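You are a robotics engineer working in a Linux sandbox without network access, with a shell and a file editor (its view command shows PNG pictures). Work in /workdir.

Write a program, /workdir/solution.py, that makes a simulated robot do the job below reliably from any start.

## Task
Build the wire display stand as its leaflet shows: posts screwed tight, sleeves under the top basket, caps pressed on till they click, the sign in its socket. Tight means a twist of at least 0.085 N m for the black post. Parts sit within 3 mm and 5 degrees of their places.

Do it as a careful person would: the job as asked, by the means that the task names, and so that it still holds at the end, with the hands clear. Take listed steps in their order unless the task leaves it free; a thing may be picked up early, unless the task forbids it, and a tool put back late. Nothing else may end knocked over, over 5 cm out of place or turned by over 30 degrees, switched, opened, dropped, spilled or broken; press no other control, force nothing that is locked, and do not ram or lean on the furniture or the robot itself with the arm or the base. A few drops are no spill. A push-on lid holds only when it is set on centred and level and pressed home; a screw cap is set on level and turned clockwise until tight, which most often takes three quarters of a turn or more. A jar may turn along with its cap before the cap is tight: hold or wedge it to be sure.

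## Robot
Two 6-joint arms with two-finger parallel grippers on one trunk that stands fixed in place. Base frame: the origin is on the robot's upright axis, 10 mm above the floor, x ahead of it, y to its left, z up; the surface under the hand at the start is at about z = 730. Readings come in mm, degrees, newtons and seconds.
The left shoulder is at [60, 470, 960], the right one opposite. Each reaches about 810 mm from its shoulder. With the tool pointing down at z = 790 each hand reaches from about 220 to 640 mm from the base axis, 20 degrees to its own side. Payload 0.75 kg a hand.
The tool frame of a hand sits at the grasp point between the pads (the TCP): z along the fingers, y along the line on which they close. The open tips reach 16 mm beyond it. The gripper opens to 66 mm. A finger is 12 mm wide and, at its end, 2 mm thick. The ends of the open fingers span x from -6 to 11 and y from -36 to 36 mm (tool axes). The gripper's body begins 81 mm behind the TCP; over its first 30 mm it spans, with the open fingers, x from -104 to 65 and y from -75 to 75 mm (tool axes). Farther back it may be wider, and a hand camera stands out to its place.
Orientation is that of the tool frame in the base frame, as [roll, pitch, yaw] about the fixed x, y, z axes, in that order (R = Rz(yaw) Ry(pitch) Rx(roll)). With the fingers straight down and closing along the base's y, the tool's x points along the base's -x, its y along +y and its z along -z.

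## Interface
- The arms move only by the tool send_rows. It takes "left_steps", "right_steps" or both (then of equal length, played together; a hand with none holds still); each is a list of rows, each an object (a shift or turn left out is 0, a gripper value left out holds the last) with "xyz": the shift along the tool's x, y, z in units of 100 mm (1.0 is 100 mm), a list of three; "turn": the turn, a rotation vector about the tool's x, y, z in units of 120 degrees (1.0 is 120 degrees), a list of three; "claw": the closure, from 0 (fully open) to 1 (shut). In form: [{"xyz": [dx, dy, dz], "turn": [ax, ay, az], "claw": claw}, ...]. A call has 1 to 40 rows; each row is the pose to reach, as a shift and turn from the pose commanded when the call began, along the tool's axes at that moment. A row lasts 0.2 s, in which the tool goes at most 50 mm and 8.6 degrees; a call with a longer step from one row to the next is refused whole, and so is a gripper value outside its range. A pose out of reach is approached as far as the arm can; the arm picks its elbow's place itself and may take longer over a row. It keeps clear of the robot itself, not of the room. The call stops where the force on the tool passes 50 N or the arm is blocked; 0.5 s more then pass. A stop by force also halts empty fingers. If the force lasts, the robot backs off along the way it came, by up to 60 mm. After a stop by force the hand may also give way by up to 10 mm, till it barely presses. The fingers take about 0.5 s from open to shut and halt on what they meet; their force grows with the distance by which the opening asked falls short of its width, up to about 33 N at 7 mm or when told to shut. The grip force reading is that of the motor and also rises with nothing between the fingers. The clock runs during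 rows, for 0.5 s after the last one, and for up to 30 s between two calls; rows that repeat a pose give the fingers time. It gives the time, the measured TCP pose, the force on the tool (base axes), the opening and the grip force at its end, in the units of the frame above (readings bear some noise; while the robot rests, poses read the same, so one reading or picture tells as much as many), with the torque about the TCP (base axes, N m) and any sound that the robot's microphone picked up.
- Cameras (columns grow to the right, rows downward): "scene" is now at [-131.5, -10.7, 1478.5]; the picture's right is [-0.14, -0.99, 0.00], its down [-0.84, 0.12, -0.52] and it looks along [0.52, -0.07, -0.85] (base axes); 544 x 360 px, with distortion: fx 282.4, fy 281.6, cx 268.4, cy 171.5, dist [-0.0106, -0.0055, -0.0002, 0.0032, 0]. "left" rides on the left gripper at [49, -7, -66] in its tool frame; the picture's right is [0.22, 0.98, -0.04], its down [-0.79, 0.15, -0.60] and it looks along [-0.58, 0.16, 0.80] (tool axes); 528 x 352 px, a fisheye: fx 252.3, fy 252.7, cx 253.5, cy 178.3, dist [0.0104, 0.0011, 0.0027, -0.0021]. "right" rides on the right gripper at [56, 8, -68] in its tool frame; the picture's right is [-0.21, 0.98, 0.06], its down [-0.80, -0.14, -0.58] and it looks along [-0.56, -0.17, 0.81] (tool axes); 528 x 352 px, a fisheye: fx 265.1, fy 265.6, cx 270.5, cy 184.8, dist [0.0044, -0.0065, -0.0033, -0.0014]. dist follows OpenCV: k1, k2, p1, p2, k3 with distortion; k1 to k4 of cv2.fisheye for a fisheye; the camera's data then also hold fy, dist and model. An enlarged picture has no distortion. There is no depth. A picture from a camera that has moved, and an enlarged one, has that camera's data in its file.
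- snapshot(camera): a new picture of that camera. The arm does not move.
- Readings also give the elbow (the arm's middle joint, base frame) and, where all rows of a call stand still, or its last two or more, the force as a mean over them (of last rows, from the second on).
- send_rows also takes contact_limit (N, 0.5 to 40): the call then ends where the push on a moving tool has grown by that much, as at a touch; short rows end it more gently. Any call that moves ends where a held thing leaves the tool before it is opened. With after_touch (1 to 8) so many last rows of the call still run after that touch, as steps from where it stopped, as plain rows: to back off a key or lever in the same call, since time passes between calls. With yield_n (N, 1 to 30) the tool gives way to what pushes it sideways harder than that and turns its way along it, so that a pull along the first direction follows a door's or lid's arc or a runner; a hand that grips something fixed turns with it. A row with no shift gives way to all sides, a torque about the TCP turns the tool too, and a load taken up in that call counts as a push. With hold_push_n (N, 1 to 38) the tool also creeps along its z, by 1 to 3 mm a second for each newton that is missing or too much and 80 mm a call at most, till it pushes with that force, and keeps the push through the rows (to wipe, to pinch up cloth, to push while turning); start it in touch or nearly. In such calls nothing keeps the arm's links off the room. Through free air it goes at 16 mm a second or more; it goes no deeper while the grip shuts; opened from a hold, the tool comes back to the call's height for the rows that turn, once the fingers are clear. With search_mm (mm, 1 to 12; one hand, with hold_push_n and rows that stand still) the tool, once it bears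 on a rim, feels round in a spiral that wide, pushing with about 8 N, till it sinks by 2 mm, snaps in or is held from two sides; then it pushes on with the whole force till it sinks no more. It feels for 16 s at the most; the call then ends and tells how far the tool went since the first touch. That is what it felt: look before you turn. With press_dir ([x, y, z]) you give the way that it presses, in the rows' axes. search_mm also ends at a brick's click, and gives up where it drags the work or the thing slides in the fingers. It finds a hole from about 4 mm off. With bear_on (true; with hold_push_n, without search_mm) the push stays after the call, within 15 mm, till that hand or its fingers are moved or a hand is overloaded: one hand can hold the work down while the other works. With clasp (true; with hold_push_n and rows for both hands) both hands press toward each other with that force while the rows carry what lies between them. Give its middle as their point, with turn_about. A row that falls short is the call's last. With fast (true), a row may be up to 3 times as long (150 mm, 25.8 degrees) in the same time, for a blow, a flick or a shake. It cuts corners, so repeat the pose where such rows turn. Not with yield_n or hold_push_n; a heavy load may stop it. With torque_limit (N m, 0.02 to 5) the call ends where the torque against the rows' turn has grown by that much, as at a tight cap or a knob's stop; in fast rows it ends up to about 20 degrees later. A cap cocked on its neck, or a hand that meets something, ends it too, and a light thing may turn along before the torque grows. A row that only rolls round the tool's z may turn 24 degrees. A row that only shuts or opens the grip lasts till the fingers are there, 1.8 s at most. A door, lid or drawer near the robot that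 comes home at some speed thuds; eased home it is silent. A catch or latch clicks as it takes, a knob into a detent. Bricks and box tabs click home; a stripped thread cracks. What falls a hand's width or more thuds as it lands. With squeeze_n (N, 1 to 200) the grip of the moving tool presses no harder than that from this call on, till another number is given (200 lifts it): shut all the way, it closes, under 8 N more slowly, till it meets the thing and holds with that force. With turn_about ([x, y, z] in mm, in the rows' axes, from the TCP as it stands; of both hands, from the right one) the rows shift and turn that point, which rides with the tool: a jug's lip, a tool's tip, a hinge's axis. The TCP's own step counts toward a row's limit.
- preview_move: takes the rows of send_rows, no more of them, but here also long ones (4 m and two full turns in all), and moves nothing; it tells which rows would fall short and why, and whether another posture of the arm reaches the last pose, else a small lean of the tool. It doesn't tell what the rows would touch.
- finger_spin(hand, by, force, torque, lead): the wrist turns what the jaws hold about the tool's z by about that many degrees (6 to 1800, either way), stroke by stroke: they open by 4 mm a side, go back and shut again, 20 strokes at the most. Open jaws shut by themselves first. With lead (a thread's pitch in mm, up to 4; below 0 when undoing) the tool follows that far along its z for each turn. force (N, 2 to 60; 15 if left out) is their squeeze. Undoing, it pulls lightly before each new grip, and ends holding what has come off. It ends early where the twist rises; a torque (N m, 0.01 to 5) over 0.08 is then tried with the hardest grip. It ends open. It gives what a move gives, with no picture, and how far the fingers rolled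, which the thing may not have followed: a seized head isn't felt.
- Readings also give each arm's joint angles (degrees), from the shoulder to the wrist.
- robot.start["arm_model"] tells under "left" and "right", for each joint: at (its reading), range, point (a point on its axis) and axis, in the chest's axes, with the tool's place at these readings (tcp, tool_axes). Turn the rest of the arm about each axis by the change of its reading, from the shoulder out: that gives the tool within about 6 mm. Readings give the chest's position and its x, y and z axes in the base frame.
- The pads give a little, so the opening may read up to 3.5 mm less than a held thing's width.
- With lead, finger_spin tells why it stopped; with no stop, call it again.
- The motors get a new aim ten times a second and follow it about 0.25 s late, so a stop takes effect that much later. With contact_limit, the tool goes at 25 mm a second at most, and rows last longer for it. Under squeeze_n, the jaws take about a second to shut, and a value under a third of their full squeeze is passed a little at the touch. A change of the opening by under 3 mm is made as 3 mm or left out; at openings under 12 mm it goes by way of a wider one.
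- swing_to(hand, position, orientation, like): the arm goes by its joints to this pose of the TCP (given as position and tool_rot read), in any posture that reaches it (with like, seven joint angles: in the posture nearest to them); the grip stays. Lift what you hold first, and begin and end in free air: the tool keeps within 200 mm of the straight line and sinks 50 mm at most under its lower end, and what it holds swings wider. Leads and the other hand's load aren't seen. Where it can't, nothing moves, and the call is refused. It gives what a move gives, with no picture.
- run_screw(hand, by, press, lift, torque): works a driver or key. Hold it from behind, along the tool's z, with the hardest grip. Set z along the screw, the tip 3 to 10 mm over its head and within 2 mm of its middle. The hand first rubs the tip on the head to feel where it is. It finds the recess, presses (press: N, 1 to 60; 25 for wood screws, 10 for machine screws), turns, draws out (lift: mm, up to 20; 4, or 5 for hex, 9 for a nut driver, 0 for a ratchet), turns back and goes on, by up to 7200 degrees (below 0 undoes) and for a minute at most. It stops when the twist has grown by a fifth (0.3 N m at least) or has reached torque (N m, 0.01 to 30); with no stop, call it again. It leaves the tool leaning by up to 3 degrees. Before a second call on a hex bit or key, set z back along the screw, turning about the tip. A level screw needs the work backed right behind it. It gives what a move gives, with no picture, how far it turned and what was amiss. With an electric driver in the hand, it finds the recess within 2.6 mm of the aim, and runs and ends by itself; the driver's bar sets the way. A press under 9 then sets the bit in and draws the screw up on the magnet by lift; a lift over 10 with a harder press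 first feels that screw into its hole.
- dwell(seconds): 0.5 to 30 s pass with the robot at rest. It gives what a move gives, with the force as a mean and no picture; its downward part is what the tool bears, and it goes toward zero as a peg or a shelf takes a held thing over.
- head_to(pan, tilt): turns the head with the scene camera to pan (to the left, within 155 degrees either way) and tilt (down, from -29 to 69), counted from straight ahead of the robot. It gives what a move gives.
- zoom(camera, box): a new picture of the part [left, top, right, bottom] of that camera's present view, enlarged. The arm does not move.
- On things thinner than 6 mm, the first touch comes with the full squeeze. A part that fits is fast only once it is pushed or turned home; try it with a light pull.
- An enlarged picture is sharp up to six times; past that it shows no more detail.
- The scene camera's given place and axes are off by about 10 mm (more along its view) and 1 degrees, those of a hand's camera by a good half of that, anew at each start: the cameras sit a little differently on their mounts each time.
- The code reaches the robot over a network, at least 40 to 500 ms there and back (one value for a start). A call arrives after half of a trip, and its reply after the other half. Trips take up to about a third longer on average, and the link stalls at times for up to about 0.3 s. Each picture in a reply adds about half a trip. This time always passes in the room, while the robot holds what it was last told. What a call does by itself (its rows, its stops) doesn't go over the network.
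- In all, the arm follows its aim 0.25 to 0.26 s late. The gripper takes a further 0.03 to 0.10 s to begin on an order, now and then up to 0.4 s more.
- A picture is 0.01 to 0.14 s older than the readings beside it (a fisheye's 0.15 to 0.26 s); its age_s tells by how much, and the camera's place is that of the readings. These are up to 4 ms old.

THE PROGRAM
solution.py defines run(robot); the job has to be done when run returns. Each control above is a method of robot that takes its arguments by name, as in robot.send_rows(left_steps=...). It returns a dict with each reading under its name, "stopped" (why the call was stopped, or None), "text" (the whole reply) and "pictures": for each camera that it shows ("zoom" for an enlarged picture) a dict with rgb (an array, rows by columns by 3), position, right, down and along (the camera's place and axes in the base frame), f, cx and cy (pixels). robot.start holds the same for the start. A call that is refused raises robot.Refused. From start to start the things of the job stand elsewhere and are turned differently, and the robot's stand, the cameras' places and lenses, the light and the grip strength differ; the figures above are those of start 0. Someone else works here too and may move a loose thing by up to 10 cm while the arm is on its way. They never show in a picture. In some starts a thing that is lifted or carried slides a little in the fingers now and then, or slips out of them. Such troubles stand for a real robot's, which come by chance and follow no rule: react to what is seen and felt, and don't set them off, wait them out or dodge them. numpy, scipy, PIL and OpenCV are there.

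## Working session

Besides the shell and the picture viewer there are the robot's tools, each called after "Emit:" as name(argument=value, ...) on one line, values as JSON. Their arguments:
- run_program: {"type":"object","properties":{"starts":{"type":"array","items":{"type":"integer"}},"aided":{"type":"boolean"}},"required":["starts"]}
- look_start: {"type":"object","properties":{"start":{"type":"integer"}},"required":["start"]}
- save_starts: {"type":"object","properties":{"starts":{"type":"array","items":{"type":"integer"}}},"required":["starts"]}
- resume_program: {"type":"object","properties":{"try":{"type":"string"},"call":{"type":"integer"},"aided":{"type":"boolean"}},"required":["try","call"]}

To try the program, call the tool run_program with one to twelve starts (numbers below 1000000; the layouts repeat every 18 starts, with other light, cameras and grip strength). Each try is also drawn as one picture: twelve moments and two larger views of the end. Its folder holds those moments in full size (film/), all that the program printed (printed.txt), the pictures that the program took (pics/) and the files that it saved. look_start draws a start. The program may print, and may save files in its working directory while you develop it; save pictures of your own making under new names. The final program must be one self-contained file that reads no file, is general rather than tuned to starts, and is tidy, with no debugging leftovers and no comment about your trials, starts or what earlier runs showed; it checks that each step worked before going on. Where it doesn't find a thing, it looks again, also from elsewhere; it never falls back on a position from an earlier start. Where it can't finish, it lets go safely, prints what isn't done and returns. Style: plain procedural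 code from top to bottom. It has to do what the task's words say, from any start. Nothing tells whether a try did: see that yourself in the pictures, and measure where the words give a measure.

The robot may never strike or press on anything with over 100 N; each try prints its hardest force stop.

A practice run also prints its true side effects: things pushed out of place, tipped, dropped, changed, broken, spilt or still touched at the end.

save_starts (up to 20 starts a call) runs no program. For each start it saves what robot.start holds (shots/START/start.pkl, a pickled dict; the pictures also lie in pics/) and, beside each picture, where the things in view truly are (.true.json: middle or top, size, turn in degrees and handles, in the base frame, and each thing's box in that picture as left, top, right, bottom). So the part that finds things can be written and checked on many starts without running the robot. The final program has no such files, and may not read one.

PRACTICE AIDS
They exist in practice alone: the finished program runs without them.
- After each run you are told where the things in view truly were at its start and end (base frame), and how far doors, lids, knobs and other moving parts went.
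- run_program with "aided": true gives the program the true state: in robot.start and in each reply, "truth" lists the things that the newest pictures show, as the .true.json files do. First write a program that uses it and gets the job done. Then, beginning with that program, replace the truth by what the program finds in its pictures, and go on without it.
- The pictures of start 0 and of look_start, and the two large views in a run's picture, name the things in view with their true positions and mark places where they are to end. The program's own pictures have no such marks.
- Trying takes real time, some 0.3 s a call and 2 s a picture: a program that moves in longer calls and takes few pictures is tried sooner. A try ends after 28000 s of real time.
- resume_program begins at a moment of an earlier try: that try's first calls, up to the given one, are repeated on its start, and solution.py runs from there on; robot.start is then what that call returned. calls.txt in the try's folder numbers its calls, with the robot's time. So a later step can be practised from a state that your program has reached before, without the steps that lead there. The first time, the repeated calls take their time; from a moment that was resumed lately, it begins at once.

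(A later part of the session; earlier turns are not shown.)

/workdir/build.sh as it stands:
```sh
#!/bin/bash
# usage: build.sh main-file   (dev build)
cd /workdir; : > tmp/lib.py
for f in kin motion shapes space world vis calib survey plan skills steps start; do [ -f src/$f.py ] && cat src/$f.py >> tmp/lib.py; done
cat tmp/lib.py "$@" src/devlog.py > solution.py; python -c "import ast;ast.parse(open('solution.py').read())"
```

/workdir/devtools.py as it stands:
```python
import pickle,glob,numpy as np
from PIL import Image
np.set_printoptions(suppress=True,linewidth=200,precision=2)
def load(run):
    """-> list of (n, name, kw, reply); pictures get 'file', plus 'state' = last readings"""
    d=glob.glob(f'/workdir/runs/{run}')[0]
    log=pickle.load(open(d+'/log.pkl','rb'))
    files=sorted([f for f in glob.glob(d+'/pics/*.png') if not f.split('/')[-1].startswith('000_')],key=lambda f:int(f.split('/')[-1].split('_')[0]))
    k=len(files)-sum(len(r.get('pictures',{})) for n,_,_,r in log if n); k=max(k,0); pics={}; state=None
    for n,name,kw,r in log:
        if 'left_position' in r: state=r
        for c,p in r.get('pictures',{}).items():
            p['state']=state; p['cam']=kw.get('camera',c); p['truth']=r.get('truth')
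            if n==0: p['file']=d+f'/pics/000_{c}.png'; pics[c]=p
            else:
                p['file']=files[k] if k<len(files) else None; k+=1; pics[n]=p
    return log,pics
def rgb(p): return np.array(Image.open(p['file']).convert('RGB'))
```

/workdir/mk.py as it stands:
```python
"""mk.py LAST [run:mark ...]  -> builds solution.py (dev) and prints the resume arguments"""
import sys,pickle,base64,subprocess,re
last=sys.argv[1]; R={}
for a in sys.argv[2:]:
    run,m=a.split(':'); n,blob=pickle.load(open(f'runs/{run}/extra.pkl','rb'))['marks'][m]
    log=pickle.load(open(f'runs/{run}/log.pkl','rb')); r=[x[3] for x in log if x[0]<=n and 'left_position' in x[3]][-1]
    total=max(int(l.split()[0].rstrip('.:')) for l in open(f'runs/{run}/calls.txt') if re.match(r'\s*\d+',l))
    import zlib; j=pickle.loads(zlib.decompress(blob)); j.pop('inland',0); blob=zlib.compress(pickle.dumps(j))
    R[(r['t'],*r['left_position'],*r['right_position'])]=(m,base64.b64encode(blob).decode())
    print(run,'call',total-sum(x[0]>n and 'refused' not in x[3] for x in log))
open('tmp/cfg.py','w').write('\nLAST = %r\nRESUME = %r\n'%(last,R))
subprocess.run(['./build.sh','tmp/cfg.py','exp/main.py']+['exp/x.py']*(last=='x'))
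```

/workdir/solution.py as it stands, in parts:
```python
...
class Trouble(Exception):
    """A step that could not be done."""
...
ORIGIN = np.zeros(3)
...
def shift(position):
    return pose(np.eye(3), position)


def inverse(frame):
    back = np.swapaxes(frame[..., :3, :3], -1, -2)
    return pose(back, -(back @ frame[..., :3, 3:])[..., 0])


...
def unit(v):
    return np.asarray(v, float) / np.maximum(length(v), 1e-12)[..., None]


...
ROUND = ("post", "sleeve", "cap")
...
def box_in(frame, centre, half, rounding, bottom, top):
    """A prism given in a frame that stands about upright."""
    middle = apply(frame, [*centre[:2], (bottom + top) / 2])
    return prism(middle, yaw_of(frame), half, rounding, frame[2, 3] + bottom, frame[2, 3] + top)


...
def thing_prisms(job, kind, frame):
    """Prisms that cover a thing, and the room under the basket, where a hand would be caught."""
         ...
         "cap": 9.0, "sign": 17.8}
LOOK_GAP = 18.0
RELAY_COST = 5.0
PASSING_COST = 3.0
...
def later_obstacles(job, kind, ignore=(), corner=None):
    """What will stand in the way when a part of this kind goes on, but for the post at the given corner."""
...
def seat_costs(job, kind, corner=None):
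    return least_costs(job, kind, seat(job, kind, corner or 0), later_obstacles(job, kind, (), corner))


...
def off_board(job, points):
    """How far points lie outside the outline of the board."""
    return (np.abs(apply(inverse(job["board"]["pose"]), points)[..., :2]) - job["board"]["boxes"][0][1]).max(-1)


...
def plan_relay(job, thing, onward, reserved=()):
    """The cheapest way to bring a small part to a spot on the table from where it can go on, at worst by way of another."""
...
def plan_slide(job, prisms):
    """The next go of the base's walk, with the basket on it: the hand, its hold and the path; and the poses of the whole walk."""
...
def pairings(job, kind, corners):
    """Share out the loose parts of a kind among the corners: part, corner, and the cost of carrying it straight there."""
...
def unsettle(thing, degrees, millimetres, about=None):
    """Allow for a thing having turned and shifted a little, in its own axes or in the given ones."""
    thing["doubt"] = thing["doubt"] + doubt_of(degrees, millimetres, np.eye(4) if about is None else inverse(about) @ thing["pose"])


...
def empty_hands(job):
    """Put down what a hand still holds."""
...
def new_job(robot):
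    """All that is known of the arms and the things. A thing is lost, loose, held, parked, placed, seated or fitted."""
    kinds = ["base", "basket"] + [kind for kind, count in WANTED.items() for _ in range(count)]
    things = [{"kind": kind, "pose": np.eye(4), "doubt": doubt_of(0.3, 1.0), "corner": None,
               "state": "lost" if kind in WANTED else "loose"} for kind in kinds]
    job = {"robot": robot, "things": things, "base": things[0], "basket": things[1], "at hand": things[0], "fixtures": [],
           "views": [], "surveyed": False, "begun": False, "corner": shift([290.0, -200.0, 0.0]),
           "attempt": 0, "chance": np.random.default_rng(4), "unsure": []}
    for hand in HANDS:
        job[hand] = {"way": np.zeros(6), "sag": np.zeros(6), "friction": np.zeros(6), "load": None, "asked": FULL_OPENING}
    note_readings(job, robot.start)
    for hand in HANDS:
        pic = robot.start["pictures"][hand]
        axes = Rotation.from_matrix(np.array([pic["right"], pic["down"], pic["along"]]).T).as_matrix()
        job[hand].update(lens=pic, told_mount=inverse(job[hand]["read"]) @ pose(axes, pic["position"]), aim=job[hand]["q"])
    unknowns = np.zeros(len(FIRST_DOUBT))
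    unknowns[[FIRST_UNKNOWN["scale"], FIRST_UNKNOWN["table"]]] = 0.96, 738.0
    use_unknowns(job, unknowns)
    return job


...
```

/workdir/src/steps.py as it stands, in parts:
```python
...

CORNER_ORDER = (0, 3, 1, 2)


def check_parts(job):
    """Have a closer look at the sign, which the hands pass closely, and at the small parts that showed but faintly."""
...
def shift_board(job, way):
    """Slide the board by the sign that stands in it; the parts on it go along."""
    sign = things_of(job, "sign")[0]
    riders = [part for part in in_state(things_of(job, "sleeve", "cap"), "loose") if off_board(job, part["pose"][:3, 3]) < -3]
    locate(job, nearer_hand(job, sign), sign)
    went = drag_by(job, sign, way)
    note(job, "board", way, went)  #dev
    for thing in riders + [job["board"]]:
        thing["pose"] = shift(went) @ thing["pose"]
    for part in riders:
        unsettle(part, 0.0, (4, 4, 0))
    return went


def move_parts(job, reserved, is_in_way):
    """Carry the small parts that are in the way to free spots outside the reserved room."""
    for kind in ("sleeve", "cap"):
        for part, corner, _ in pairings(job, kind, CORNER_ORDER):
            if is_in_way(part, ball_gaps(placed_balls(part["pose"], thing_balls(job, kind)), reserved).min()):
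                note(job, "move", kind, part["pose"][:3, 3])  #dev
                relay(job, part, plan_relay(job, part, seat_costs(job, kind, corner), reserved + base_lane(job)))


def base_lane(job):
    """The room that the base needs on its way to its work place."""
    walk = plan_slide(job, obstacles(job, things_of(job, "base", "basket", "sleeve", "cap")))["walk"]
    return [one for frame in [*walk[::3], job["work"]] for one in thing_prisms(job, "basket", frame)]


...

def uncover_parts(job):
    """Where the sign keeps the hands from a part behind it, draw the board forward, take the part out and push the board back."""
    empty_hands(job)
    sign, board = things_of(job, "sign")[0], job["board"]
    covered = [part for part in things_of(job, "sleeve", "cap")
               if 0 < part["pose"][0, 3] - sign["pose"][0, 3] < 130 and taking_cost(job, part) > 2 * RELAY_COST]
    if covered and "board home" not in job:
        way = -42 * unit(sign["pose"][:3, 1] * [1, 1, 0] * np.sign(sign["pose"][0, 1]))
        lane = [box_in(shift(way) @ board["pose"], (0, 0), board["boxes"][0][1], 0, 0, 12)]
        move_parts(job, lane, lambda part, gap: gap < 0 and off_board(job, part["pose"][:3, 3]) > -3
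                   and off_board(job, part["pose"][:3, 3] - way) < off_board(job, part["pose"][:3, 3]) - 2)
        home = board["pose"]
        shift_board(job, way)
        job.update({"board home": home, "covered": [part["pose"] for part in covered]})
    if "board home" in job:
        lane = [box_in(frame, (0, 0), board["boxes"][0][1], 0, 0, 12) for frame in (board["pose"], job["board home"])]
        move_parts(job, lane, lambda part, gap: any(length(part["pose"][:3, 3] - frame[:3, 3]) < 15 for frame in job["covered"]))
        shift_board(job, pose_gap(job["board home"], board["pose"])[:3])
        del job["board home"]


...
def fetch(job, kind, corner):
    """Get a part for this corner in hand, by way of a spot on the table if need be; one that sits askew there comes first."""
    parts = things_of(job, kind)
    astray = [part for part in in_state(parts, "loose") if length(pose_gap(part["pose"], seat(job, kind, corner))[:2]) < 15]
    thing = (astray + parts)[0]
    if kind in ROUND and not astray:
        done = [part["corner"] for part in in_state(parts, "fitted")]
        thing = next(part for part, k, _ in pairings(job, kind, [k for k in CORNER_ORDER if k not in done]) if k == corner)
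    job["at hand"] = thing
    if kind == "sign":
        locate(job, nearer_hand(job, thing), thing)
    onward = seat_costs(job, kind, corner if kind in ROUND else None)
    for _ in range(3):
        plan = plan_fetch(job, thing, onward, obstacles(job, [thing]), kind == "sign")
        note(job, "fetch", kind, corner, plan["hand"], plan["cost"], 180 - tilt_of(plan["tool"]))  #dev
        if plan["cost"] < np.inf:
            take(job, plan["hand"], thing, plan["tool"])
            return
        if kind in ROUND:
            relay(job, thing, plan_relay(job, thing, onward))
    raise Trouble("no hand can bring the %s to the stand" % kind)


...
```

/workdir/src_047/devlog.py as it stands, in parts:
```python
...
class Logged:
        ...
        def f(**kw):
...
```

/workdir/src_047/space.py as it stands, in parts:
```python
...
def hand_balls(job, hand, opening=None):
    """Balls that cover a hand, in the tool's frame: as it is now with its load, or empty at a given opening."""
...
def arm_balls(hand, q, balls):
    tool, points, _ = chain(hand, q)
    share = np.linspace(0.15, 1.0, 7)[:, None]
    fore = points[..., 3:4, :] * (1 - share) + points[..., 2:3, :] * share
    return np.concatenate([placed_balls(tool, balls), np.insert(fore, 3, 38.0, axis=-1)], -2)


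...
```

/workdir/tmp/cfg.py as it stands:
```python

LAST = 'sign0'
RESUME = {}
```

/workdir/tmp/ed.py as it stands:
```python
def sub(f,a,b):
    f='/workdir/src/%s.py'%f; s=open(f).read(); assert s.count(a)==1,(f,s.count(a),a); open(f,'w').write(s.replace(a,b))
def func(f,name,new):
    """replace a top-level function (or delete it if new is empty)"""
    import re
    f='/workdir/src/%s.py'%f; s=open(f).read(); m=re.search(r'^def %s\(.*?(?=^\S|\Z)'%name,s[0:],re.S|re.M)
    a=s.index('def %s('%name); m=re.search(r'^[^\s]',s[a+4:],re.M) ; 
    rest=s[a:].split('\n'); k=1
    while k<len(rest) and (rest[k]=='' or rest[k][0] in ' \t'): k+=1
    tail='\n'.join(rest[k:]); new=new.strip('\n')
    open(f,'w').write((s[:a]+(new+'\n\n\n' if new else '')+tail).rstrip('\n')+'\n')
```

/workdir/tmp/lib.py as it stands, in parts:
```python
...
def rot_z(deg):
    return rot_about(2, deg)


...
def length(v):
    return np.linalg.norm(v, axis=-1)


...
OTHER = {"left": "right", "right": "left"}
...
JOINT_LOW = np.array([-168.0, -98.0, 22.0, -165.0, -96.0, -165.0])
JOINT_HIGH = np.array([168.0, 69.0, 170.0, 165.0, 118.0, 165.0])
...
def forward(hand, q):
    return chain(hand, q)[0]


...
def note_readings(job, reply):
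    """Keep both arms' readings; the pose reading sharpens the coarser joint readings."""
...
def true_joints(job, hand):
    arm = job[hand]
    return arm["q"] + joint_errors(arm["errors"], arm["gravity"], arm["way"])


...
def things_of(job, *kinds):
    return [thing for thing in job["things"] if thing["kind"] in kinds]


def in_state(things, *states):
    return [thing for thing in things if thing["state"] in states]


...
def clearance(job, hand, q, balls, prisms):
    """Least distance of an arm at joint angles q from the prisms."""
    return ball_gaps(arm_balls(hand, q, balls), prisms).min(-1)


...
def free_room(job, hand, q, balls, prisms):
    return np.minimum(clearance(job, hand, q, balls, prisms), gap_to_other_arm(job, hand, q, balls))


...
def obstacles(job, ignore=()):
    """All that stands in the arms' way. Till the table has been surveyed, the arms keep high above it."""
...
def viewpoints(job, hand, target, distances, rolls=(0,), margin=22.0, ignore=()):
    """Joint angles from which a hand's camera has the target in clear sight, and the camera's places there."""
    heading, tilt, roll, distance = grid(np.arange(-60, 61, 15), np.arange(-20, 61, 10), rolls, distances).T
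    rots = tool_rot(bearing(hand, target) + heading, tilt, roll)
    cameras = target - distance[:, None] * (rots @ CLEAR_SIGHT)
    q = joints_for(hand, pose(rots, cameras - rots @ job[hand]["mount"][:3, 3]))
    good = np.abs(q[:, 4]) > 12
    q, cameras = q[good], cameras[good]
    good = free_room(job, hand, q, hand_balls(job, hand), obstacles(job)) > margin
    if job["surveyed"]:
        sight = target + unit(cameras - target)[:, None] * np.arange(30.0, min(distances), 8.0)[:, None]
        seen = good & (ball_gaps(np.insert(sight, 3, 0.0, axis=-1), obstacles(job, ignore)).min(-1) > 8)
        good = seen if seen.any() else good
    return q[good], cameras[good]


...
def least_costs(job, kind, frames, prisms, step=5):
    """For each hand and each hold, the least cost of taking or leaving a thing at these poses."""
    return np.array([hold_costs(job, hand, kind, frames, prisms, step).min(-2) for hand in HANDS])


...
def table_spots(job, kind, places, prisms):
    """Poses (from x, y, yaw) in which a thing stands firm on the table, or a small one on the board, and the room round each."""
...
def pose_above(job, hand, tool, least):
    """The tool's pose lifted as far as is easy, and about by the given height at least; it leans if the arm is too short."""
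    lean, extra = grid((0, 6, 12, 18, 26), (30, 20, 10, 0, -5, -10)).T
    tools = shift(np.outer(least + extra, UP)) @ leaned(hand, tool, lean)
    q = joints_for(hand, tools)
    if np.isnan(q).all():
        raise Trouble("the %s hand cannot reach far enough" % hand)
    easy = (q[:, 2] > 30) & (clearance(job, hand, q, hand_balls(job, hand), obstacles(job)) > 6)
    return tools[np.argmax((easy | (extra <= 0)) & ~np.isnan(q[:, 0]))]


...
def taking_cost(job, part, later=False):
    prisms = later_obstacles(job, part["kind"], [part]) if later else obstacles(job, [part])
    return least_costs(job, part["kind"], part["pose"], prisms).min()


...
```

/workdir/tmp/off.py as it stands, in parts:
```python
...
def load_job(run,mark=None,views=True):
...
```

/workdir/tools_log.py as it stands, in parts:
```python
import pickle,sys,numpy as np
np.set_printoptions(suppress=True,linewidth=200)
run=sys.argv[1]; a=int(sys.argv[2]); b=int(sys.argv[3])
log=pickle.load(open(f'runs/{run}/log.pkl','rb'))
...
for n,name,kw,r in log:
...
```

```bash
cd /workdir && sed -n '/^def swing/,/^def /p' src/motion.py; sed -n '/^def route/,$p' src/space.py; sed -n '/^def park/,/^def /p' src/calib.py; python tools_log.py 048_start163 1316 1340 | cut -c1-260
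```

```text
def swing_to_command(job, hand, command):
    goal = forward(hand, command)
    reply = note_readings(job, job["robot"].swing_to(
        hand=hand, position=goal[:3, 3].tolist(), like=np.insert(command, 2, 0.0).tolist(),
        orientation=Rotation.from_matrix(goal[:3, :3]).as_euler("xyz", degrees=True).tolist()))
    job[hand]["aim"] = command_for(job, hand, true_joints(job, hand), np.zeros(6)) if reply["stopped"] else command
    return reply


def play(job, hand, commands, opening=None, **options):
def swing(job, hand, q, halvings=3):
    """Go by the joints to the true angles q."""
    start = true_joints(job, hand)
    job[hand]["sag"] *= 0.5
    try:
        reply = swing_to_command(job, hand, command_for(job, hand, q, np.sign(np.round(q - start))))
    except job["robot"].Refused as refusal:
        if not halvings:
            raise Trouble("the %s arm cannot swing: %s" % (hand, refusal))
        swing(job, hand, (start + q) / 2, halvings - 1)
        swing(job, hand, q, halvings - 1)
        return
    if reply["stopped"]:
        raise Trouble("the %s arm was stopped on its way: %s" % (hand, reply["stopped"]))


def travel(job, hand, goal):
def route(job, hand, goal):
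    """Joint angles to pass, one after the other, on a clear way to the goal."""
    ends, balls, prisms = np.array([true_joints(job, hand), goal]), hand_balls(job, hand), obstacles(job)

    def gaps(q):
        return np.stack([clearance(job, hand, q, balls, prisms), gap_to_other_arm(job, hand, q, balls)], -1)

    def is_clear(first, last):
        qs = np.linspace(first, last, 3 + int(length((last - first) * JOINT_TRAVEL) / 12))
        heights = forward(hand, qs)[:, 2, 3]
        needed = np.min(at_ends - 1.0 + length((qs[:, None] - ends) * JOINT_TRAVEL)[..., None] * margin / 240, axis=1)
        too_heavy = last[1] < first[1] - 1 and burden(job, hand, qs[-len(qs) // 2:])[:, 1].max() > SHOULDER_STRENGTH
        return heights.min() > min(heights[0], heights[-1]) - 30 and not too_heavy and np.all(gaps(qs) >= np.minimum(needed, margin))

    at_ends = gaps(ends)
    for count, margin in ((150, 20.0), (400, 12.0), (900, 6.0)):
        if is_clear(*ends):
            return [goal]
        nodes = waypoints(hand, ends, count, job["chance"])
        nodes = np.vstack([ends, nodes[(gaps(nodes).min(-1) > margin + 6) & (burden(job, hand, nodes)[:, 1] < SHOULDER_STRENGTH)]])
        links, groups = np.zeros((len(nodes),) * 2), np.arange(len(nodes))
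        for new in range(2, len(nodes)):
            spans = length((nodes[:new] - nodes[new]) * JOINT_TRAVEL)
            for old in {0, 1, *np.argsort(spans)[:4]}:
                pair = [new, old] if groups[old] == groups[1] else [old, new]
                if groups[0] != groups[1] and groups[old] != groups[new] and is_clear(*nodes[pair]):
                    links[old, new], groups[groups == groups[new]] = spans[old], groups[old]
        if groups[0] == groups[1]:
            onward, path = dijkstra(links, directed=False, indices=1, return_predecessors=True)[1], [0]
            while path[-1] != 1:
                path.append(onward[path[-1]])
                if len(path) > 2 and is_clear(nodes[path[-3]], nodes[path[-1]]):
                    del path[-2]
            return nodes[path[1:]]
    job["goal"] = hand, goal  #dev
    mark(job, "route-%d" % job["robot"].n)  #dev
    raise Trouble("the %s arm finds no clear way" % hand)
def park(job, hand):
    """Draw an arm back from the table, rolling the hand if its load needs the room."""
    now = true_joints(job, hand)
    if np.abs(now - PARKED)[:5].max() > 8:
        q = PARKED + np.outer(np.arange(-120, 121, 30), np.eye(6)[5])
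        room = np.minimum(free_room(job, hand, q, hand_balls(job, hand), obstacles(job)), 60)
        ahead = arm_balls(hand, q, hand_balls(job, hand))[..., 0].max(-1) * bool(job[hand]["load"])
        travel(job, hand, q[np.argmax(room - np.abs(q[:, 5]) / 10 - ahead / 10)])


def viewpoints(job, hand, target, distances, rolls=(0,), margin=22.0, ignore=()):
1316 swing_to {} t 1836.8 l p[159.5,-49.9,1062.1] q[94.7,38.7,42.6,-46.3,102.0,-89.0] F[1.6,12.2,-3.9] M[0.09,-0.09,0.13] w22.0 g0.1 {}
1317 swing_to {} t None {'refused': 'it found no way there; nothing moved'}
1318 swing_to {} t 1837.9 l p[203.1,-32.9,1017.1] q[89.1,44.9,40.2,-45.0,107.3,-82.0] F[0.9,13.9,-3.0] M[-0.12,-0.04,-0.16] w22.0 g0.1 {}
1319 swing_to {} t None {'refused': 'it found no way there; nothing moved'}
1320 swing_to {} t 1838.8 l p[222.2,-23.1,997.2] q[86.5,48.0,38.4,-44.4,110.0,-78.4] F[0.5,6.7,-0.6] M[-0.18,-0.05,-0.11] w22.0 g0.0 {}
1321 swing_to {} t None {'refused': 'it found no way there; nothing moved'}
1322 swing_to {} t None {'refused': 'it found no way there; nothing moved'}
1323 send_rows {'right_steps': 1, 'squeeze_n': 200} t 1839.8 r p[288.2,7.5,931.3] q[65.3,38.6,56.5,-2.1,85.9,36.6] F[3.5,6.9,1.3] M[-0.1,0.1,-0.01] w2.8 g33.0 {}
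1324 send_rows {'left_steps': 1} t 1841.5 l p[218.3,-19.9,1006.7] q[87.1,46.4,40.2,-45.5,110.1,-80.2] F[0.4,-18.5,-0.1] M[-0.09,0.01,-0.07] w22.0 g0.0 {}
1325 swing_to {} t None {'refused': 'it found no way there; nothing moved'}
1326 swing_to {} t None {'refused': 'it found no way there; nothing moved'}
1327 swing_to {} t None {'refused': 'it found no way there; nothing moved'}
1328 swing_to {} t None {'refused': 'it found no way there; nothing moved'}
1329 send_rows {'right_steps': 1, 'squeeze_n': 200} t 1842.7 r p[288.1,7.2,931.8] q[65.2,38.5,56.5,-2.1,86.0,36.8] F[-2.9,-5.3,-2.2] M[0.16,-0.01,0.02] w2.8 g33.5 {}
1330 swing_to {} t None {'refused': 'it found no way there; nothing moved'}
1331 swing_to {} t None {'refused': 'it found no way there; nothing moved'}
1332 swing_to {} t None {'refused': 'it found no way there; nothing moved'}
1333 swing_to {} t None {'refused': 'it found no way there; nothing moved'}
1334 send_rows {'right_steps': 1, 'squeeze_n': 200} t 1844.7 r p[288.3,7.1,932.5] q[65.2,38.5,56.3,-2.1,86.1,36.8] F[0.9,2.6,-0.3] M[0.0,0.07,-0.01] w2.8 g33.0 {}
1335 swing_to {} t 1846.3 l p[164.1,15.1,1081.4] q[92.6,37.2,42.1,-45.8,119.4,-65.7] F[-0.5,-14.0,0.9] M[-0.16,0.01,-0.16] w22.0 g0.0 {}
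1336 swing_to {} t 1847.7 l p[239.1,20.9,1249.5] q[87.6,17.2,46.7,-53.6,93.5,-87.3] F[0.7,-11.5,7.4] M[0.09,0.15,0.11] w22.0 g0.0 {}
1337 swing_to {} t 1850.1 l p[295.8,324.2,1015.9] q[28.1,-30.4,130.3,6.1,56.1,-0.9] F[4.5,-2.0,2.4] M[0.17,0.18,-0.02] w22.0 g0.0 {}
1338 dwell {'seconds': 0.5} t 1851.2 {}
1339 swing_to {} t 1853.0 r p[294.4,-33.1,1070.5] q[65.2,23.2,56.5,-8.5,92.5,75.1] F[2.0,4.4,-2.4] M[0.18,-0.05,0.08] w2.8 g32.9 {}
1340 swing_to {} t 1854.5 r p[270.6,-255.5,960.5] q[45.3,19.8,92.5,0.3,110.0,75.3] F[6.3,4.8,-1.4] M[0.07,-0.18,0.02] w2.8 g33.5 {}
```

```bash
cd /workdir && sed -n '1,/^def route/p' src/space.py | head -90; cd tmp; cat > u7.py <<'E'
from off import *
import re
for run in sorted(glob.glob('/workdir/runs/04[5-8]_*')):
    ns=[int(l.split()[0]) for l in open(run+'/notes.txt') if 'refused it found no way' in l]
    if not ns: continue
    run=run.split('/')[-1]
    job=load_job(run,None,False); out=[]
    for k,name,kw,r in job['log']:
        if 'left_position' in r: note_readings(job,r)
        if name=='swing_to' and 'left_position' not in r:
            h=kw['hand']; q0=true_joints(job,h); q1=q0+np.delete(kw['like'],2)-job[h]['q']
            qs=np.linspace(q0,q1,12); job['left']['load']=job['right']['load']=None
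            a=arm_balls(h,qs,hand_balls(job,h)); b=arm_balls(OTHER[h],true_joints(job,OTHER[h]),hand_balls(job,OTHER[h]))
            g=length(a[:,:,None,:3]-b[:,:3])-a[:,:,None,3]-b[:,3]; i=np.unravel_index(g.argmin(),g.shape)
            out.append('%d%s g%.0f(%d:%d,%d) d%.0f'%(k,h[0],g.min(),*i,np.abs(q1-q0).max()))
    print(run,len(ns),' | '.join(out[:5]+out[5:][-2:]))
E
python u7.py
```

```text
# ---------------------------------------------------------------- keeping clear of things

# Balls (x, y, z, radius) that cover one finger, from its pad outward, and the rest of the hand.
FINGER_BALLS = np.array([[0, 1, 13, 3], [5, 1, 13, 3], [-1, 2.5, 6, 4], [6, 2.5, 6, 4], [-3, 4, -2, 5], [8, 4, -2, 5],
                         [-5, 6, -12, 6.5], [9, 6, -12, 6.5], [-8, 10, -25, 9], [10, 10, -25, 9],
                         [-11, 16, -42, 13], [12, 16, -42, 13], [-13, 20, -62, 18], [13, 20, -62, 18]])
HAND_BALLS = np.vstack([grid((-6, 6), (-61, -44, -27, 27, 44, 61), (-89,), (16,)), grid((-15, 15), (-12, 12), (-96,), (22,)),
                        [[-88, -8, -115, 32], [-88, 8, -115, 32], [-50, 0, -135, 25], [42, 0, -110, 16],
                         [0, 0, -125, 40], [0, 0, -160, 38], [0, 0, -200, 38]]])
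JOINT_TRAVEL = np.array([9.0, 9.0, 7.0, 3.0, 4.5, 2.5])     # mm that the hand goes for a degree of each joint


def prism(centre, yaw, half, rounding, bottom, top):
    """An upright obstacle whose ground plan is a rectangle, widened all round by the rounding."""
    return [centre[0], centre[1], np.cos(np.radians(yaw)), np.sin(np.radians(yaw)), *half, rounding, bottom, top]


def ball_gaps(balls, prisms):
    """Distance of each ball from the nearest prism."""
    x, y, z, radius = np.moveaxis(balls, -1, 0).astype(np.float32)
    gap = np.full(x.shape, 1000.0, np.float32)
    for cx, cy, c, s, half_x, half_y, rounding, bottom, top in np.float32(prisms):
        along = np.maximum(np.abs(c * (x - cx) + s * (y - cy)) - half_x, 0)
        across = np.maximum(np.abs(c * (y - cy) - s * (x - cx)) - half_y, 0)
        beside = np.maximum(np.sqrt(along ** 2 + across ** 2) - rounding, 0)
        beyond = np.maximum(np.maximum(bottom - z, z - top), 0)
        gap = np.minimum(gap, np.sqrt(beside ** 2 + beyond ** 2))
    return gap - radius


def placed_balls(frame, balls):
    centres = apply(frame, balls[:, :3])
    return np.concatenate([centres, np.broadcast_to(balls[:, 3:], centres.shape[:-1] + (1,))], -1)


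def hand_balls(job, hand, opening=None):
    """Balls that cover a hand, in the tool's frame: as it is now with its load, or empty at a given opening."""
    arm = job[hand]
    finger = FINGER_BALLS + [0, (arm["width"] if opening is None else opening) / 2, 0, 0]
    camera = np.append(apply(arm["mount"], [0, 0, -9.0]), 15.0)
    balls = [finger, finger * [1, -1, 1, 1], HAND_BALLS, [camera, (camera + [42, 0, -110, 11]) / 2]]
    if opening is None and arm["load"]:
        balls.append(placed_balls(arm["load"]["held"], thing_balls(job, arm["load"]["kind"])))
    return np.vstack(balls)


def arm_balls(hand, q, balls):
    tool, points, _ = chain(hand, q)
    share = np.linspace(0.15, 1.0, 7)[:, None]
    fore = points[..., 3:4, :] * (1 - share) + points[..., 2:3, :] * share
    return np.concatenate([placed_balls(tool, balls), np.insert(fore, 3, 38.0, axis=-1)], -2)


def clearance(job, hand, q, balls, prisms):
    """Least distance of an arm at joint angles q from the prisms."""
    return ball_gaps(arm_balls(hand, q, balls), prisms).min(-1)


def gap_to_other_arm(job, hand, q, balls, drop=0.0):
    """Least distance of an arm at joint angles q from the other one, which may yet come down by the given drop."""
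    mine = arm_balls(hand, q, balls).astype(np.float32)
    gap = np.full(mine.shape[:-1], 1000.0)
    for ball in arm_balls(OTHER[hand], true_joints(job, OTHER[hand]), hand_balls(job, OTHER[hand])).astype(np.float32):
        x, y, z = np.moveaxis(mine[..., :3] - ball[:3], -1, 0)
        gap = np.minimum(gap, np.sqrt(x ** 2 + y ** 2 + (z - np.clip(z, -drop, 0)) ** 2) - ball[3])
    return (gap - mine[..., 3]).min(-1) - 10.0


def free_room(job, hand, q, balls, prisms):
    return np.minimum(clearance(job, hand, q, balls, prisms), gap_to_other_arm(job, hand, q, balls))


def waypoints(hand, ends, count, chance):
    """Postures by chance round the way between two, and right above both, in the order of the detour that they make."""
    spread = np.array([12, 12, 15, 25, 25, 30]) * chance.uniform(0.2, 2.0, (count, 1))
    between = ends[0] + (ends[1] - ends[0]) * np.clip(chance.uniform(-0.3, 1.3, (count, 1)), 0, 1)
    between += spread * (chance.normal(size=(count, 6)) - [0, 1, 0.3, 0, 0, 0])
    tools, rises = forward(hand, ends)[np.arange(count) % 2], chance.uniform(0.15, 1, (count, 1)) ** 2
    above = pose(rot_of(15 * rises * chance.normal(size=(count, 3))) @ tools[:, :3, :3],
                 tools[:, :3, 3] + 250 * rises * chance.normal(UP, 0.25, (count, 3)))
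    q = np.vstack([np.clip(between, JOINT_LOW, JOINT_HIGH), joints_for(hand, above[:count // 3])])
    q = q[(np.abs(q[:, 4]) > 10) & (q[:, 2] < 142)]
    return q[np.argsort(length((q[:, None] - ends) * JOINT_TRAVEL).sum(1))]


def route(job, hand, goal):
045_start111 2 1202r g137(11:45,44) d78 | 1203r g247(11:33,44) d40
045_start112 4 1186r g510(2:44,28) d25 | 1188r g519(0:44,28) d12 | 1190r g540(0:44,28) d6 | 1192r g554(0:44,28) d3
045_start119 1 1205l g285(11:44,45) d49
045_start126 4 1241l g161(4:14,45) d56 | 1467r g390(11:45,44) d65 | 1470r g350(11:33,44) d62 | 1471r g376(11:45,44) d31
045_start133 1 853r g360(11:39,44) d42
045_start134 6 118r g264(11:12,44) d92 | 120r g264(11:12,44) d46 | 1236r g384(5:45,26) d73 | 1237r g384(10:45,26) d36 | 1500r g332(11:51,44) d71 | 1502r g332(11:51,44) d36
046_start127 3 1044r g279(11:15,44) d116 | 1046r g279(11:15,44) d59 | 1555r g302(11:34,44) d139
046_start143 6 590r g51(6:0,28) d64 | 592r g52(4:0,28) d32 | 861r g164(11:45,44) d81 | 862r g274(11:33,44) d41 | 1218r g97(11:45,44) d159 | 1220r g97(11:45,44) d80
046_start151 1 1018r g218(11:45,44) d49
046_start152 5 1242r g209(9:0,44) d137 | 1258r g365(7:45,26) d51 | 1386r g430(11:51,44) d94 | 1388r g430(11:51,44) d47 | 1391r g324(11:51,44) d81
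047_start127 1 1586l g236(0:34,44) d65
047_start137 1 1249r g117(11:45,44) d127
047_start151 3 929r g191(11:45,44) d40 | 971r g289(11:33,26) d84 | 1275r g97(11:45,44) d110
047_start155 1 1208l g273(0:44,45) d52
047_start160 11 954r g186(11:45,44) d85 | 1541r g549(8:1,44) d127 | 1807r g277(11:44,44) d150 | 2051r g397(4:45,44) d112 | 2053r g405(0:44,44) d56 | 2291r g629(11:59,28) d21 | 2293r g629(11:59,28) d11
048_start161 5 763r g132(1:47,28) d40 | 765r g197(0:51,34) d20 | 767r g275(0:50,54) d10 | 769r g304(0:50,55) d5 | 963r g166(11:45,44) d61
048_start163 14 1317l g-10(11:19,51) d14 | 1319l g-10(11:19,51) d7 | 1321l g-10(11:19,51) d3 | 1322l g-8(11:15,51) d2 | 1325l g5(0:15,51) d26 | 1358l g-9(11:19,51) d29 | 1360l g-9(11:19,51) d15
048_start165 1 1190r g146(9:45,44) d71
048_start166 1 1052r g155(11:45,44) d142
048_start167 2 1374r g389(11:51,44) d116 | 1377r g282(11:51,44) d69
```

```bash
cd /workdir && python tools_log.py 048_start161 758 774 | cut -c1-200; cd tmp; cat > u8.py <<'E'
from off import *
for run in ('045_start112','047_start160','048_start161'):
    job=load_job(run,None,False)
    for k,name,kw,r in job['log']:
        if 'left_position' in r: note_readings(job,r)
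        if name=='swing_to' and 'left_position' not in r:
            h=kw['hand']; q0=job[h]['q']; q1=np.delete(kw['like'],2)
            if np.abs(q1-q0).max()<13: print(run,k,h,q0,q1,np.round(kw['position']))
print(JOINT_LOW,JOINT_HIGH)
E
python u8.py
```

```text
760 send_rows {'right_steps': 8} t 1293.5 r p[394.9,-2.3,956.6] q[44.5,43.1,48.5,29.8,83.3,-115.1] F[10.2,11.0,0.3] M[0.18,-0.09,-0.08] w66.0 g0.0 {}
761 swing_to {} t 1294.7 r p[396.8,-45.3,986.7] q[42.1,38.3,50.4,26.5,90.6,-108.6] F[10.2,9.0,0.0] M[0.14,-0.08,-0.04] w66.0 g0.0 {}
762 swing_to {} t 1296.2 r p[192.1,-112.7,1045.0] q[69.7,20.3,68.2,0.1,114.8,-136.4] F[3.5,9.4,1.1] M[0.18,-0.01,0.0] w66.0 g0.0 {}
763 swing_to {} t None {'refused': 'it found no way there; nothing moved'}
764 swing_to {} t 1298.0 r p[21.8,-15.8,1083.2] q[86.8,24.2,53.8,19.5,107.0,-143.2] F[-0.1,-9.3,-3.5] M[-0.19,-0.1,0.03] w66.0 g0.1 {}
765 swing_to {} t None {'refused': 'it found no way there; nothing moved'}
766 swing_to {} t 1299.5 r p[-80.4,-1.7,1116.8] q[95.4,26.3,46.3,29.6,103.3,-146.4] F[0.5,-9.9,-4.5] M[-0.15,-0.13,0.05] w66.0 g0.0 {}
767 swing_to {} t None {'refused': 'it found no way there; nothing moved'}
768 swing_to {} t 1301.0 r p[-130.9,-4.0,1136.1] q[99.6,27.4,42.6,34.5,101.3,-148.2] F[1.7,-9.7,-4.9] M[-0.01,-0.08,-0.03] w66.0 g0.0 {}
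769 swing_to {} t None {'refused': 'it found no way there; nothing moved'}
770 swing_to {} t 1303.2 l p[304.8,332.1,1017.1] q[30.8,-29.6,129.4,-2.5,56.1,-6.6] F[3.5,-2.5,2.9] M[0.06,0.15,0.06] w34.1 g0.0 {}
771 dwell {'seconds': 0.5} t 1304.4 {}
772 swing_to {} t 1307.2 r p[302.5,-329.6,1016.0] q[30.0,-29.8,129.7,0.1,55.8,-60.3] F[2.8,2.7,2.5] M[-0.07,0.15,-0.01] w66.0 g0.1 {}
773 dwell {'seconds': 0.5} t 1308.5 {}
774 send_rows {'left_steps': 1, 'squeeze_n': 200} t 1309.7 l p[304.7,332.7,1016.3] q[30.7,-29.7,129.6,-2.3,55.9,-6.9] F[0.8,0.0,-0.1] M[0.01,0.03,-0.02] w66.0 g0.1 {}
045_start112 1188 right [ 37.4  -33.09 141.02   0.93  62.28 -71.18] [ 45.82 -36.74 152.52   1.29  70.53 -83.33] [ 138. -383.  907.]
045_start112 1190 right [ 41.49 -34.9  146.63   1.11  66.16 -77.11] [ 45.82 -36.74 152.52   1.29  70.52 -83.33] [ 138. -383.  907.]
045_start112 1192 right [ 43.27 -35.62 149.47   1.32  68.08 -80.48] [ 45.82 -36.74 152.52   1.29  70.52 -83.33] [ 138. -383.  907.]
047_start160 2293 right [-39.07 -49.99 154.79  21.82  73.28 -89.13] [-50.05 -52.95 158.25  26.24  76.33 -94.27] [ 181. -480.  929.]
048_start161 767 right [  95.37   26.34   46.32   29.58  103.3  -146.38] [ 103.28   27.77   38.58   39.96   98.79 -149.93] [-178.  -12. 1167.]
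048_start161 769 right [  99.56   27.42   42.63   34.49  101.31 -148.19] [ 103.28   27.77   38.58   39.96   98.79 -149.93] [-178.  -12. 1167.]
[-168.  -98.   22. -165.  -96. -165.] [168.  69. 170. 165. 118. 165.]
```

```bash
cd /workdir/tmp && cat > e49.py <<'E'
from ed import *
sub('skills','''    easy = (q[:, 2] > 30) & (clearance(job, hand, q, hand_balls(job, hand), obstacles(job)) > 6)''','''    easy = (q[:, 2] > 30) & (free_room(job, hand, q, hand_balls(job, hand), obstacles(job)) > 6)''')
sub('space','''(q[:, 2] < 142)]
    return q[np.argsort''','''(q[:, 2] < 142) & (forward(hand, q)[:, 0, 3] > 190)]
    return q[np.argsort''')
sub('calib','''    good = np.abs(q[:, 4]) > 12
''','''    good = (np.abs(q[:, 4]) > 12) & (q[:, 2] < 142)
''')
E
python e49.py; cd ..; ./build.sh; cd tmp; cat > u9.py <<'E'
from off import *
import sys
rng=np.random.default_rng(int(sys.argv[1])); tot=bad=0
for run in sorted(glob.glob('/workdir/runs/04[78]_*'))[int(sys.argv[1])::2]:
    run=run.split('/')[-1]
    try: job=load_job(run,'basket0',False)
    except KeyError: continue
    job['verbose']=0; sign=things_of(job,'sign')[0]; out=[]
    for cap in in_state(things_of(job,'cap'),'loose'):
        home=cap['pose']
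        places=np.c_[home[:2,3]+rng.uniform(55,100,(12,1))*rot_z(rng.uniform(0,360,12))[:,:2,0],np.zeros(12)]
        fr,room=table_spots(job,'cap',places,obstacles(job,[cap]))
        fr=fr[(room>5)&(np.abs(fr[:,2,3]-home[2,3])<3.2)][:3]
        for f in fr:
            cap['pose']=f; tot+=1
            if taking_cost(job,cap)==np.inf:
                bad+=1; c=[least_costs(job,'cap',f,obstacles(job,[cap]+i)).min() for i in ([sign],[t for t in job['things'] if t['state']=='fitted'],job['things'])]
                out.append('%s %s'%(np.round(f[:2,3]-sign['pose'][:2,3]),np.round(c)))
        cap['pose']=home
    if out: print(run,out)
print(bad,tot)
E
(python u9.py 0 > u9a.txt &  python u9.py 1 > u9b.txt; wait); cat u9a.txt u9b.txt
```

```text
047_start140 ['[130.  92.] [inf inf inf]']
048_start158 ['[-8. 87.] [1. 2. 1.]', '[  2. 164.] [inf  1.  1.]', '[82. 26.] [ 2. inf  2.]']
048_start163 ['[ 41. -42.] [ 1. inf  1.]', '[ 30. -62.] [ 1. inf  1.]']
6 121
047_start154 ['[178. -79.] [inf inf inf]']
048_start164 ['[ 73. -32.] [ 1. inf  1.]', '[ 66. -27.] [ 1. inf  1.]', '[172. -60.] [inf inf inf]']
4 110
```

```bash
cd /workdir/tmp && cat > e50.py <<'E'
from ed import *
func('plan','pairings','''def pairings(job, kind):
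    """Share out the loose parts of a kind among the free corners: part, corner, and the cost of carrying it straight there."""
    parts, taken = in_state(things_of(job, kind), "loose"), [part["corner"] for part in in_state(things_of(job, kind), "fitted")]
    corners = [corner for corner in CORNER_ORDER if corner not in taken]
    if len(parts) < len(corners):
        raise Trouble("a %s is missing" % kind)
    first = [least_costs(job, kind, part["pose"], later_obstacles(job, kind, [part])) for part in parts]
    onward = [seat_costs(job, kind, corner) for corner in corners]
    costs = np.reshape([np.min(one + other) for one in first for other in onward], (len(parts), len(corners)))
    return [(parts[i], corners[j], costs[i, j]) for i, j in zip(*linear_sum_assignment(np.minimum(costs, 2 * RELAY_COST)))]
''')
sub('plan','LOOK_GAP = 18.0\n','CORNER_ORDER = (0, 3, 1, 2)\nLOOK_GAP = 18.0\n')
sub('steps','''CORNER_ORDER = (0, 3, 1, 2)


''','')
s=open('/workdir/src/steps.py').read().replace('pairings(job, kind, CORNER_ORDER)','pairings(job, kind)'); open('/workdir/src/steps.py','w').write(s)
sub('steps','''        done = [part["corner"] for part in in_state(parts, "fitted")]
        thing = next(part for part, k, _ in pairings(job, kind, [k for k in CORNER_ORDER if k not in done]) if k == corner)''',
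'''        thing = next(part for part, paired, _ in pairings(job, kind) if paired == corner)''')
sub('steps','''        if kind in ROUND:
            relay(job, thing, plan_relay(job, thing, onward))''','''        if kind in ("sleeve", "cap") and is_covered(job, thing):
            uncover_parts(job)
        elif kind in ROUND:
            relay(job, thing, plan_relay(job, thing, onward))''')
sub('steps','''    walk = plan_slide(job, obstacles(job, things_of''','''    if job["base"]["state"] == "fitted":
        return []
    walk = plan_slide(job, obstacles(job, things_of''')
sub('plan','''    if "board home" in job:
        frames.append(("sign", job["board home"] @ inverse(job["board"]["pose"]) @ things_of(job, "sign")[0]["pose"]))''',
'''    if job["board shift"].any():
        frames.append(("sign", shift(-job["board shift"]) @ things_of(job, "sign")[0]["pose"]))''')
sub('start','''"attempt": 0, "chance"''','''"board shift": ORIGIN, "attempt": 0, "chance"''')
sub('steps','''        unsettle(part, 0.0, (4, 4, 0))
    return went
''','''        unsettle(part, 0.0, (4, 4, 0))
    job["board shift"] = job["board shift"] + went
''')
func('steps','uncover_parts','''def is_covered(job, part):
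    """Whether the sign, with the board in its own place, keeps the hands from a part behind it."""
    sign = things_of(job, "sign")[0]
    frame = shift(-job["board shift"]) @ sign["pose"]
    prisms = obstacles(job, [part, sign]) + thing_prisms(job, "sign", frame)
    return 0 < part["pose"][0, 3] - frame[0, 3] < 130 and least_costs(job, part["kind"], part["pose"], prisms).min() > 2 * RELAY_COST


def uncover_parts(job):
    """Draw the board forward till the parts behind the sign can be taken out, and push it back."""
    empty_hands(job)
    sign, board = things_of(job, "sign")[0], job["board"]
    way = -42 * unit(sign["pose"][:3, 1] * [1, 1, 0] * np.sign(sign["pose"][0, 1]))
    for _ in range(3):
        covered = [part for part in in_state(things_of(job, "sleeve", "cap"), "loose") if is_covered(job, part)]
        if not covered:
            break
        lane = [box_in(shift(step) @ board["pose"], (0, 0), board["boxes"][0][1], 0, 0, 12) for step in (way, -job["board shift"])]
        if length(job["board shift"]) < 60 and min(taking_cost(job, part) for part in covered) > 2 * RELAY_COST:
            move_parts(job, lane, lambda part, gap: gap < 0 and off_board(job, part["pose"][:3, 3]) > -3
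                       and off_board(job, part["pose"][:3, 3] - way) < off_board(job, part["pose"][:3, 3]) - 2)
            shift_board(job, way)
        move_parts(job, lane, lambda part, gap: any(part is one for one in covered) and taking_cost(job, part) < np.inf)
    if job["board shift"].any():
        shift_board(job, -job["board shift"])
        job["board shift"] = ORIGIN
''')
E
python e50.py; cd ..; grep -n 'board home' src/*.py; grep -n '^ORIGIN' src/*.py; ./build.sh; sed -n '/^def is_covered/,/^def drag_base/p' src/steps.py | tail -8; python mk.py sign0; cd tmp; python names.py ../solution.py | grep -v 'unused local'; cat > u10.py <<'E'
from off import *
for mark in ('layout','cap3'):
    job=load_job('048_start158',mark,False); job['board shift']=ORIGIN
    def relay(job,t,plan): print('relay',t['kind'],t['pose'][:3,3],plan['cost'],plan['spot'][:3,3]); t['pose']=plan['spot']
    def drag_by(job,t,way): t['pose']=shift(way)@t['pose']; return way
    lib.relay=relay; lib.drag_by=drag_by; lib.locate=lambda *a:0; lib.nearer_hand=lambda *a:0
    t=time.time(); uncover_parts(job); print(time.time()-t,[ (c,round(x,1)) for _,c,x in pairings(job,'cap')],pairings(job,'post')[:0])
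E
python u10.py
```

```text
src/kin.py:21:ORIGIN = np.zeros(3)
            shift_board(job, way)
        move_parts(job, lane, lambda part, gap: any(part is one for one in covered) and taking_cost(job, part) < np.inf)
    if job["board shift"].any():
        shift_board(job, -job["board shift"])
        job["board shift"] = ORIGIN


def drag_base(job):
undefined experiment in run
unused top: ['_', 'fit_part', 'leaflet']
dups ['take_picture', 'run']
move sleeve [ 346.26 -174.58  744.35]
relay sleeve [ 346.26 -174.58  744.35] 3.992653982360027 [402.   454.   744.25]
board [-41.67  -5.23   0.  ] [-41.67  -5.23   0.  ]
move cap [627.18 -58.6  743.42]
relay cap [627.18 -58.6  743.42] 23.67829931523857 [ 430.   -246.    744.25]
board [41.67  5.23 -0.  ] [41.67  5.23 -0.  ]
5.299489736557007 [(0, 0.4), (1, inf), (2, 5.2), (3, 1.8)] []
board [-41.67  -5.23   0.  ] [-41.67  -5.23   0.  ]
move cap [627.18 -58.6  743.42]
relay cap [627.18 -58.6  743.42] 23.620327438216947 [ 682.   -190.    744.25]
board [41.67  5.23 -0.  ] [41.67  5.23 -0.  ]
2.018040895462036 [(2, 5.5), (1, inf)] []
```

```bash
cd /workdir/tmp && cat > e51.py <<'E'
from ed import *
sub('steps','< 60 and min(taking_cost','< 60 and max(taking_cost')
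sub('steps','''        move_parts(job, lane, lambda part, gap: any(part is one for one in covered) and taking_cost(job, part) < np.inf)
''','''        else:
            move_parts(job, lane, lambda part, gap: any(part is one for one in covered))
''')
E
python e51.py; cd ..; ./build.sh; cd tmp; cat >> u10.py <<'E'
    for p,c,x in pairings(job,'cap'):
        if x==np.inf: pl=plan_relay(job,p,seat_costs(job,'cap',c)); print('second',c,pl['cost'],pl['spot'][:3,3])
E
python u10.py
```

```text
move sleeve [ 346.26 -174.58  744.35]
relay sleeve [ 346.26 -174.58  744.35] 3.992653982360027 [402.   454.   744.25]
board [-41.67  -5.23   0.  ] [-41.67  -5.23   0.  ]
move cap [627.18 -58.6  743.42]
relay cap [627.18 -58.6  743.42] 23.67829931523857 [ 430.   -246.    744.25]
board [41.67  5.23 -0.  ] [41.67  5.23 -0.  ]
5.976626634597778 [(0, 0.4), (1, inf), (2, 5.2), (3, 1.8)] []
second 1 6.496348513968771 [ 346.   -176.    744.25]
board [-41.67  -5.23   0.  ] [-41.67  -5.23   0.  ]
move cap [627.18 -58.6  743.42]
relay cap [627.18 -58.6  743.42] 23.620327438216947 [ 682.   -190.    744.25]
board [41.67  5.23 -0.  ] [41.67  5.23 -0.  ]
2.0372586250305176 [(2, 5.5), (1, inf)] []
second 1 8.845786314861664 [ 346.   -190.    744.25]
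```

```bash
cd /workdir && python mk.py sign0 && cd tmp && python names.py ../solution.py | grep -v 'unused local'
```

```text
undefined experiment in run
unused top: ['_', 'fit_part', 'leaflet']
dups ['take_picture', 'run']
```

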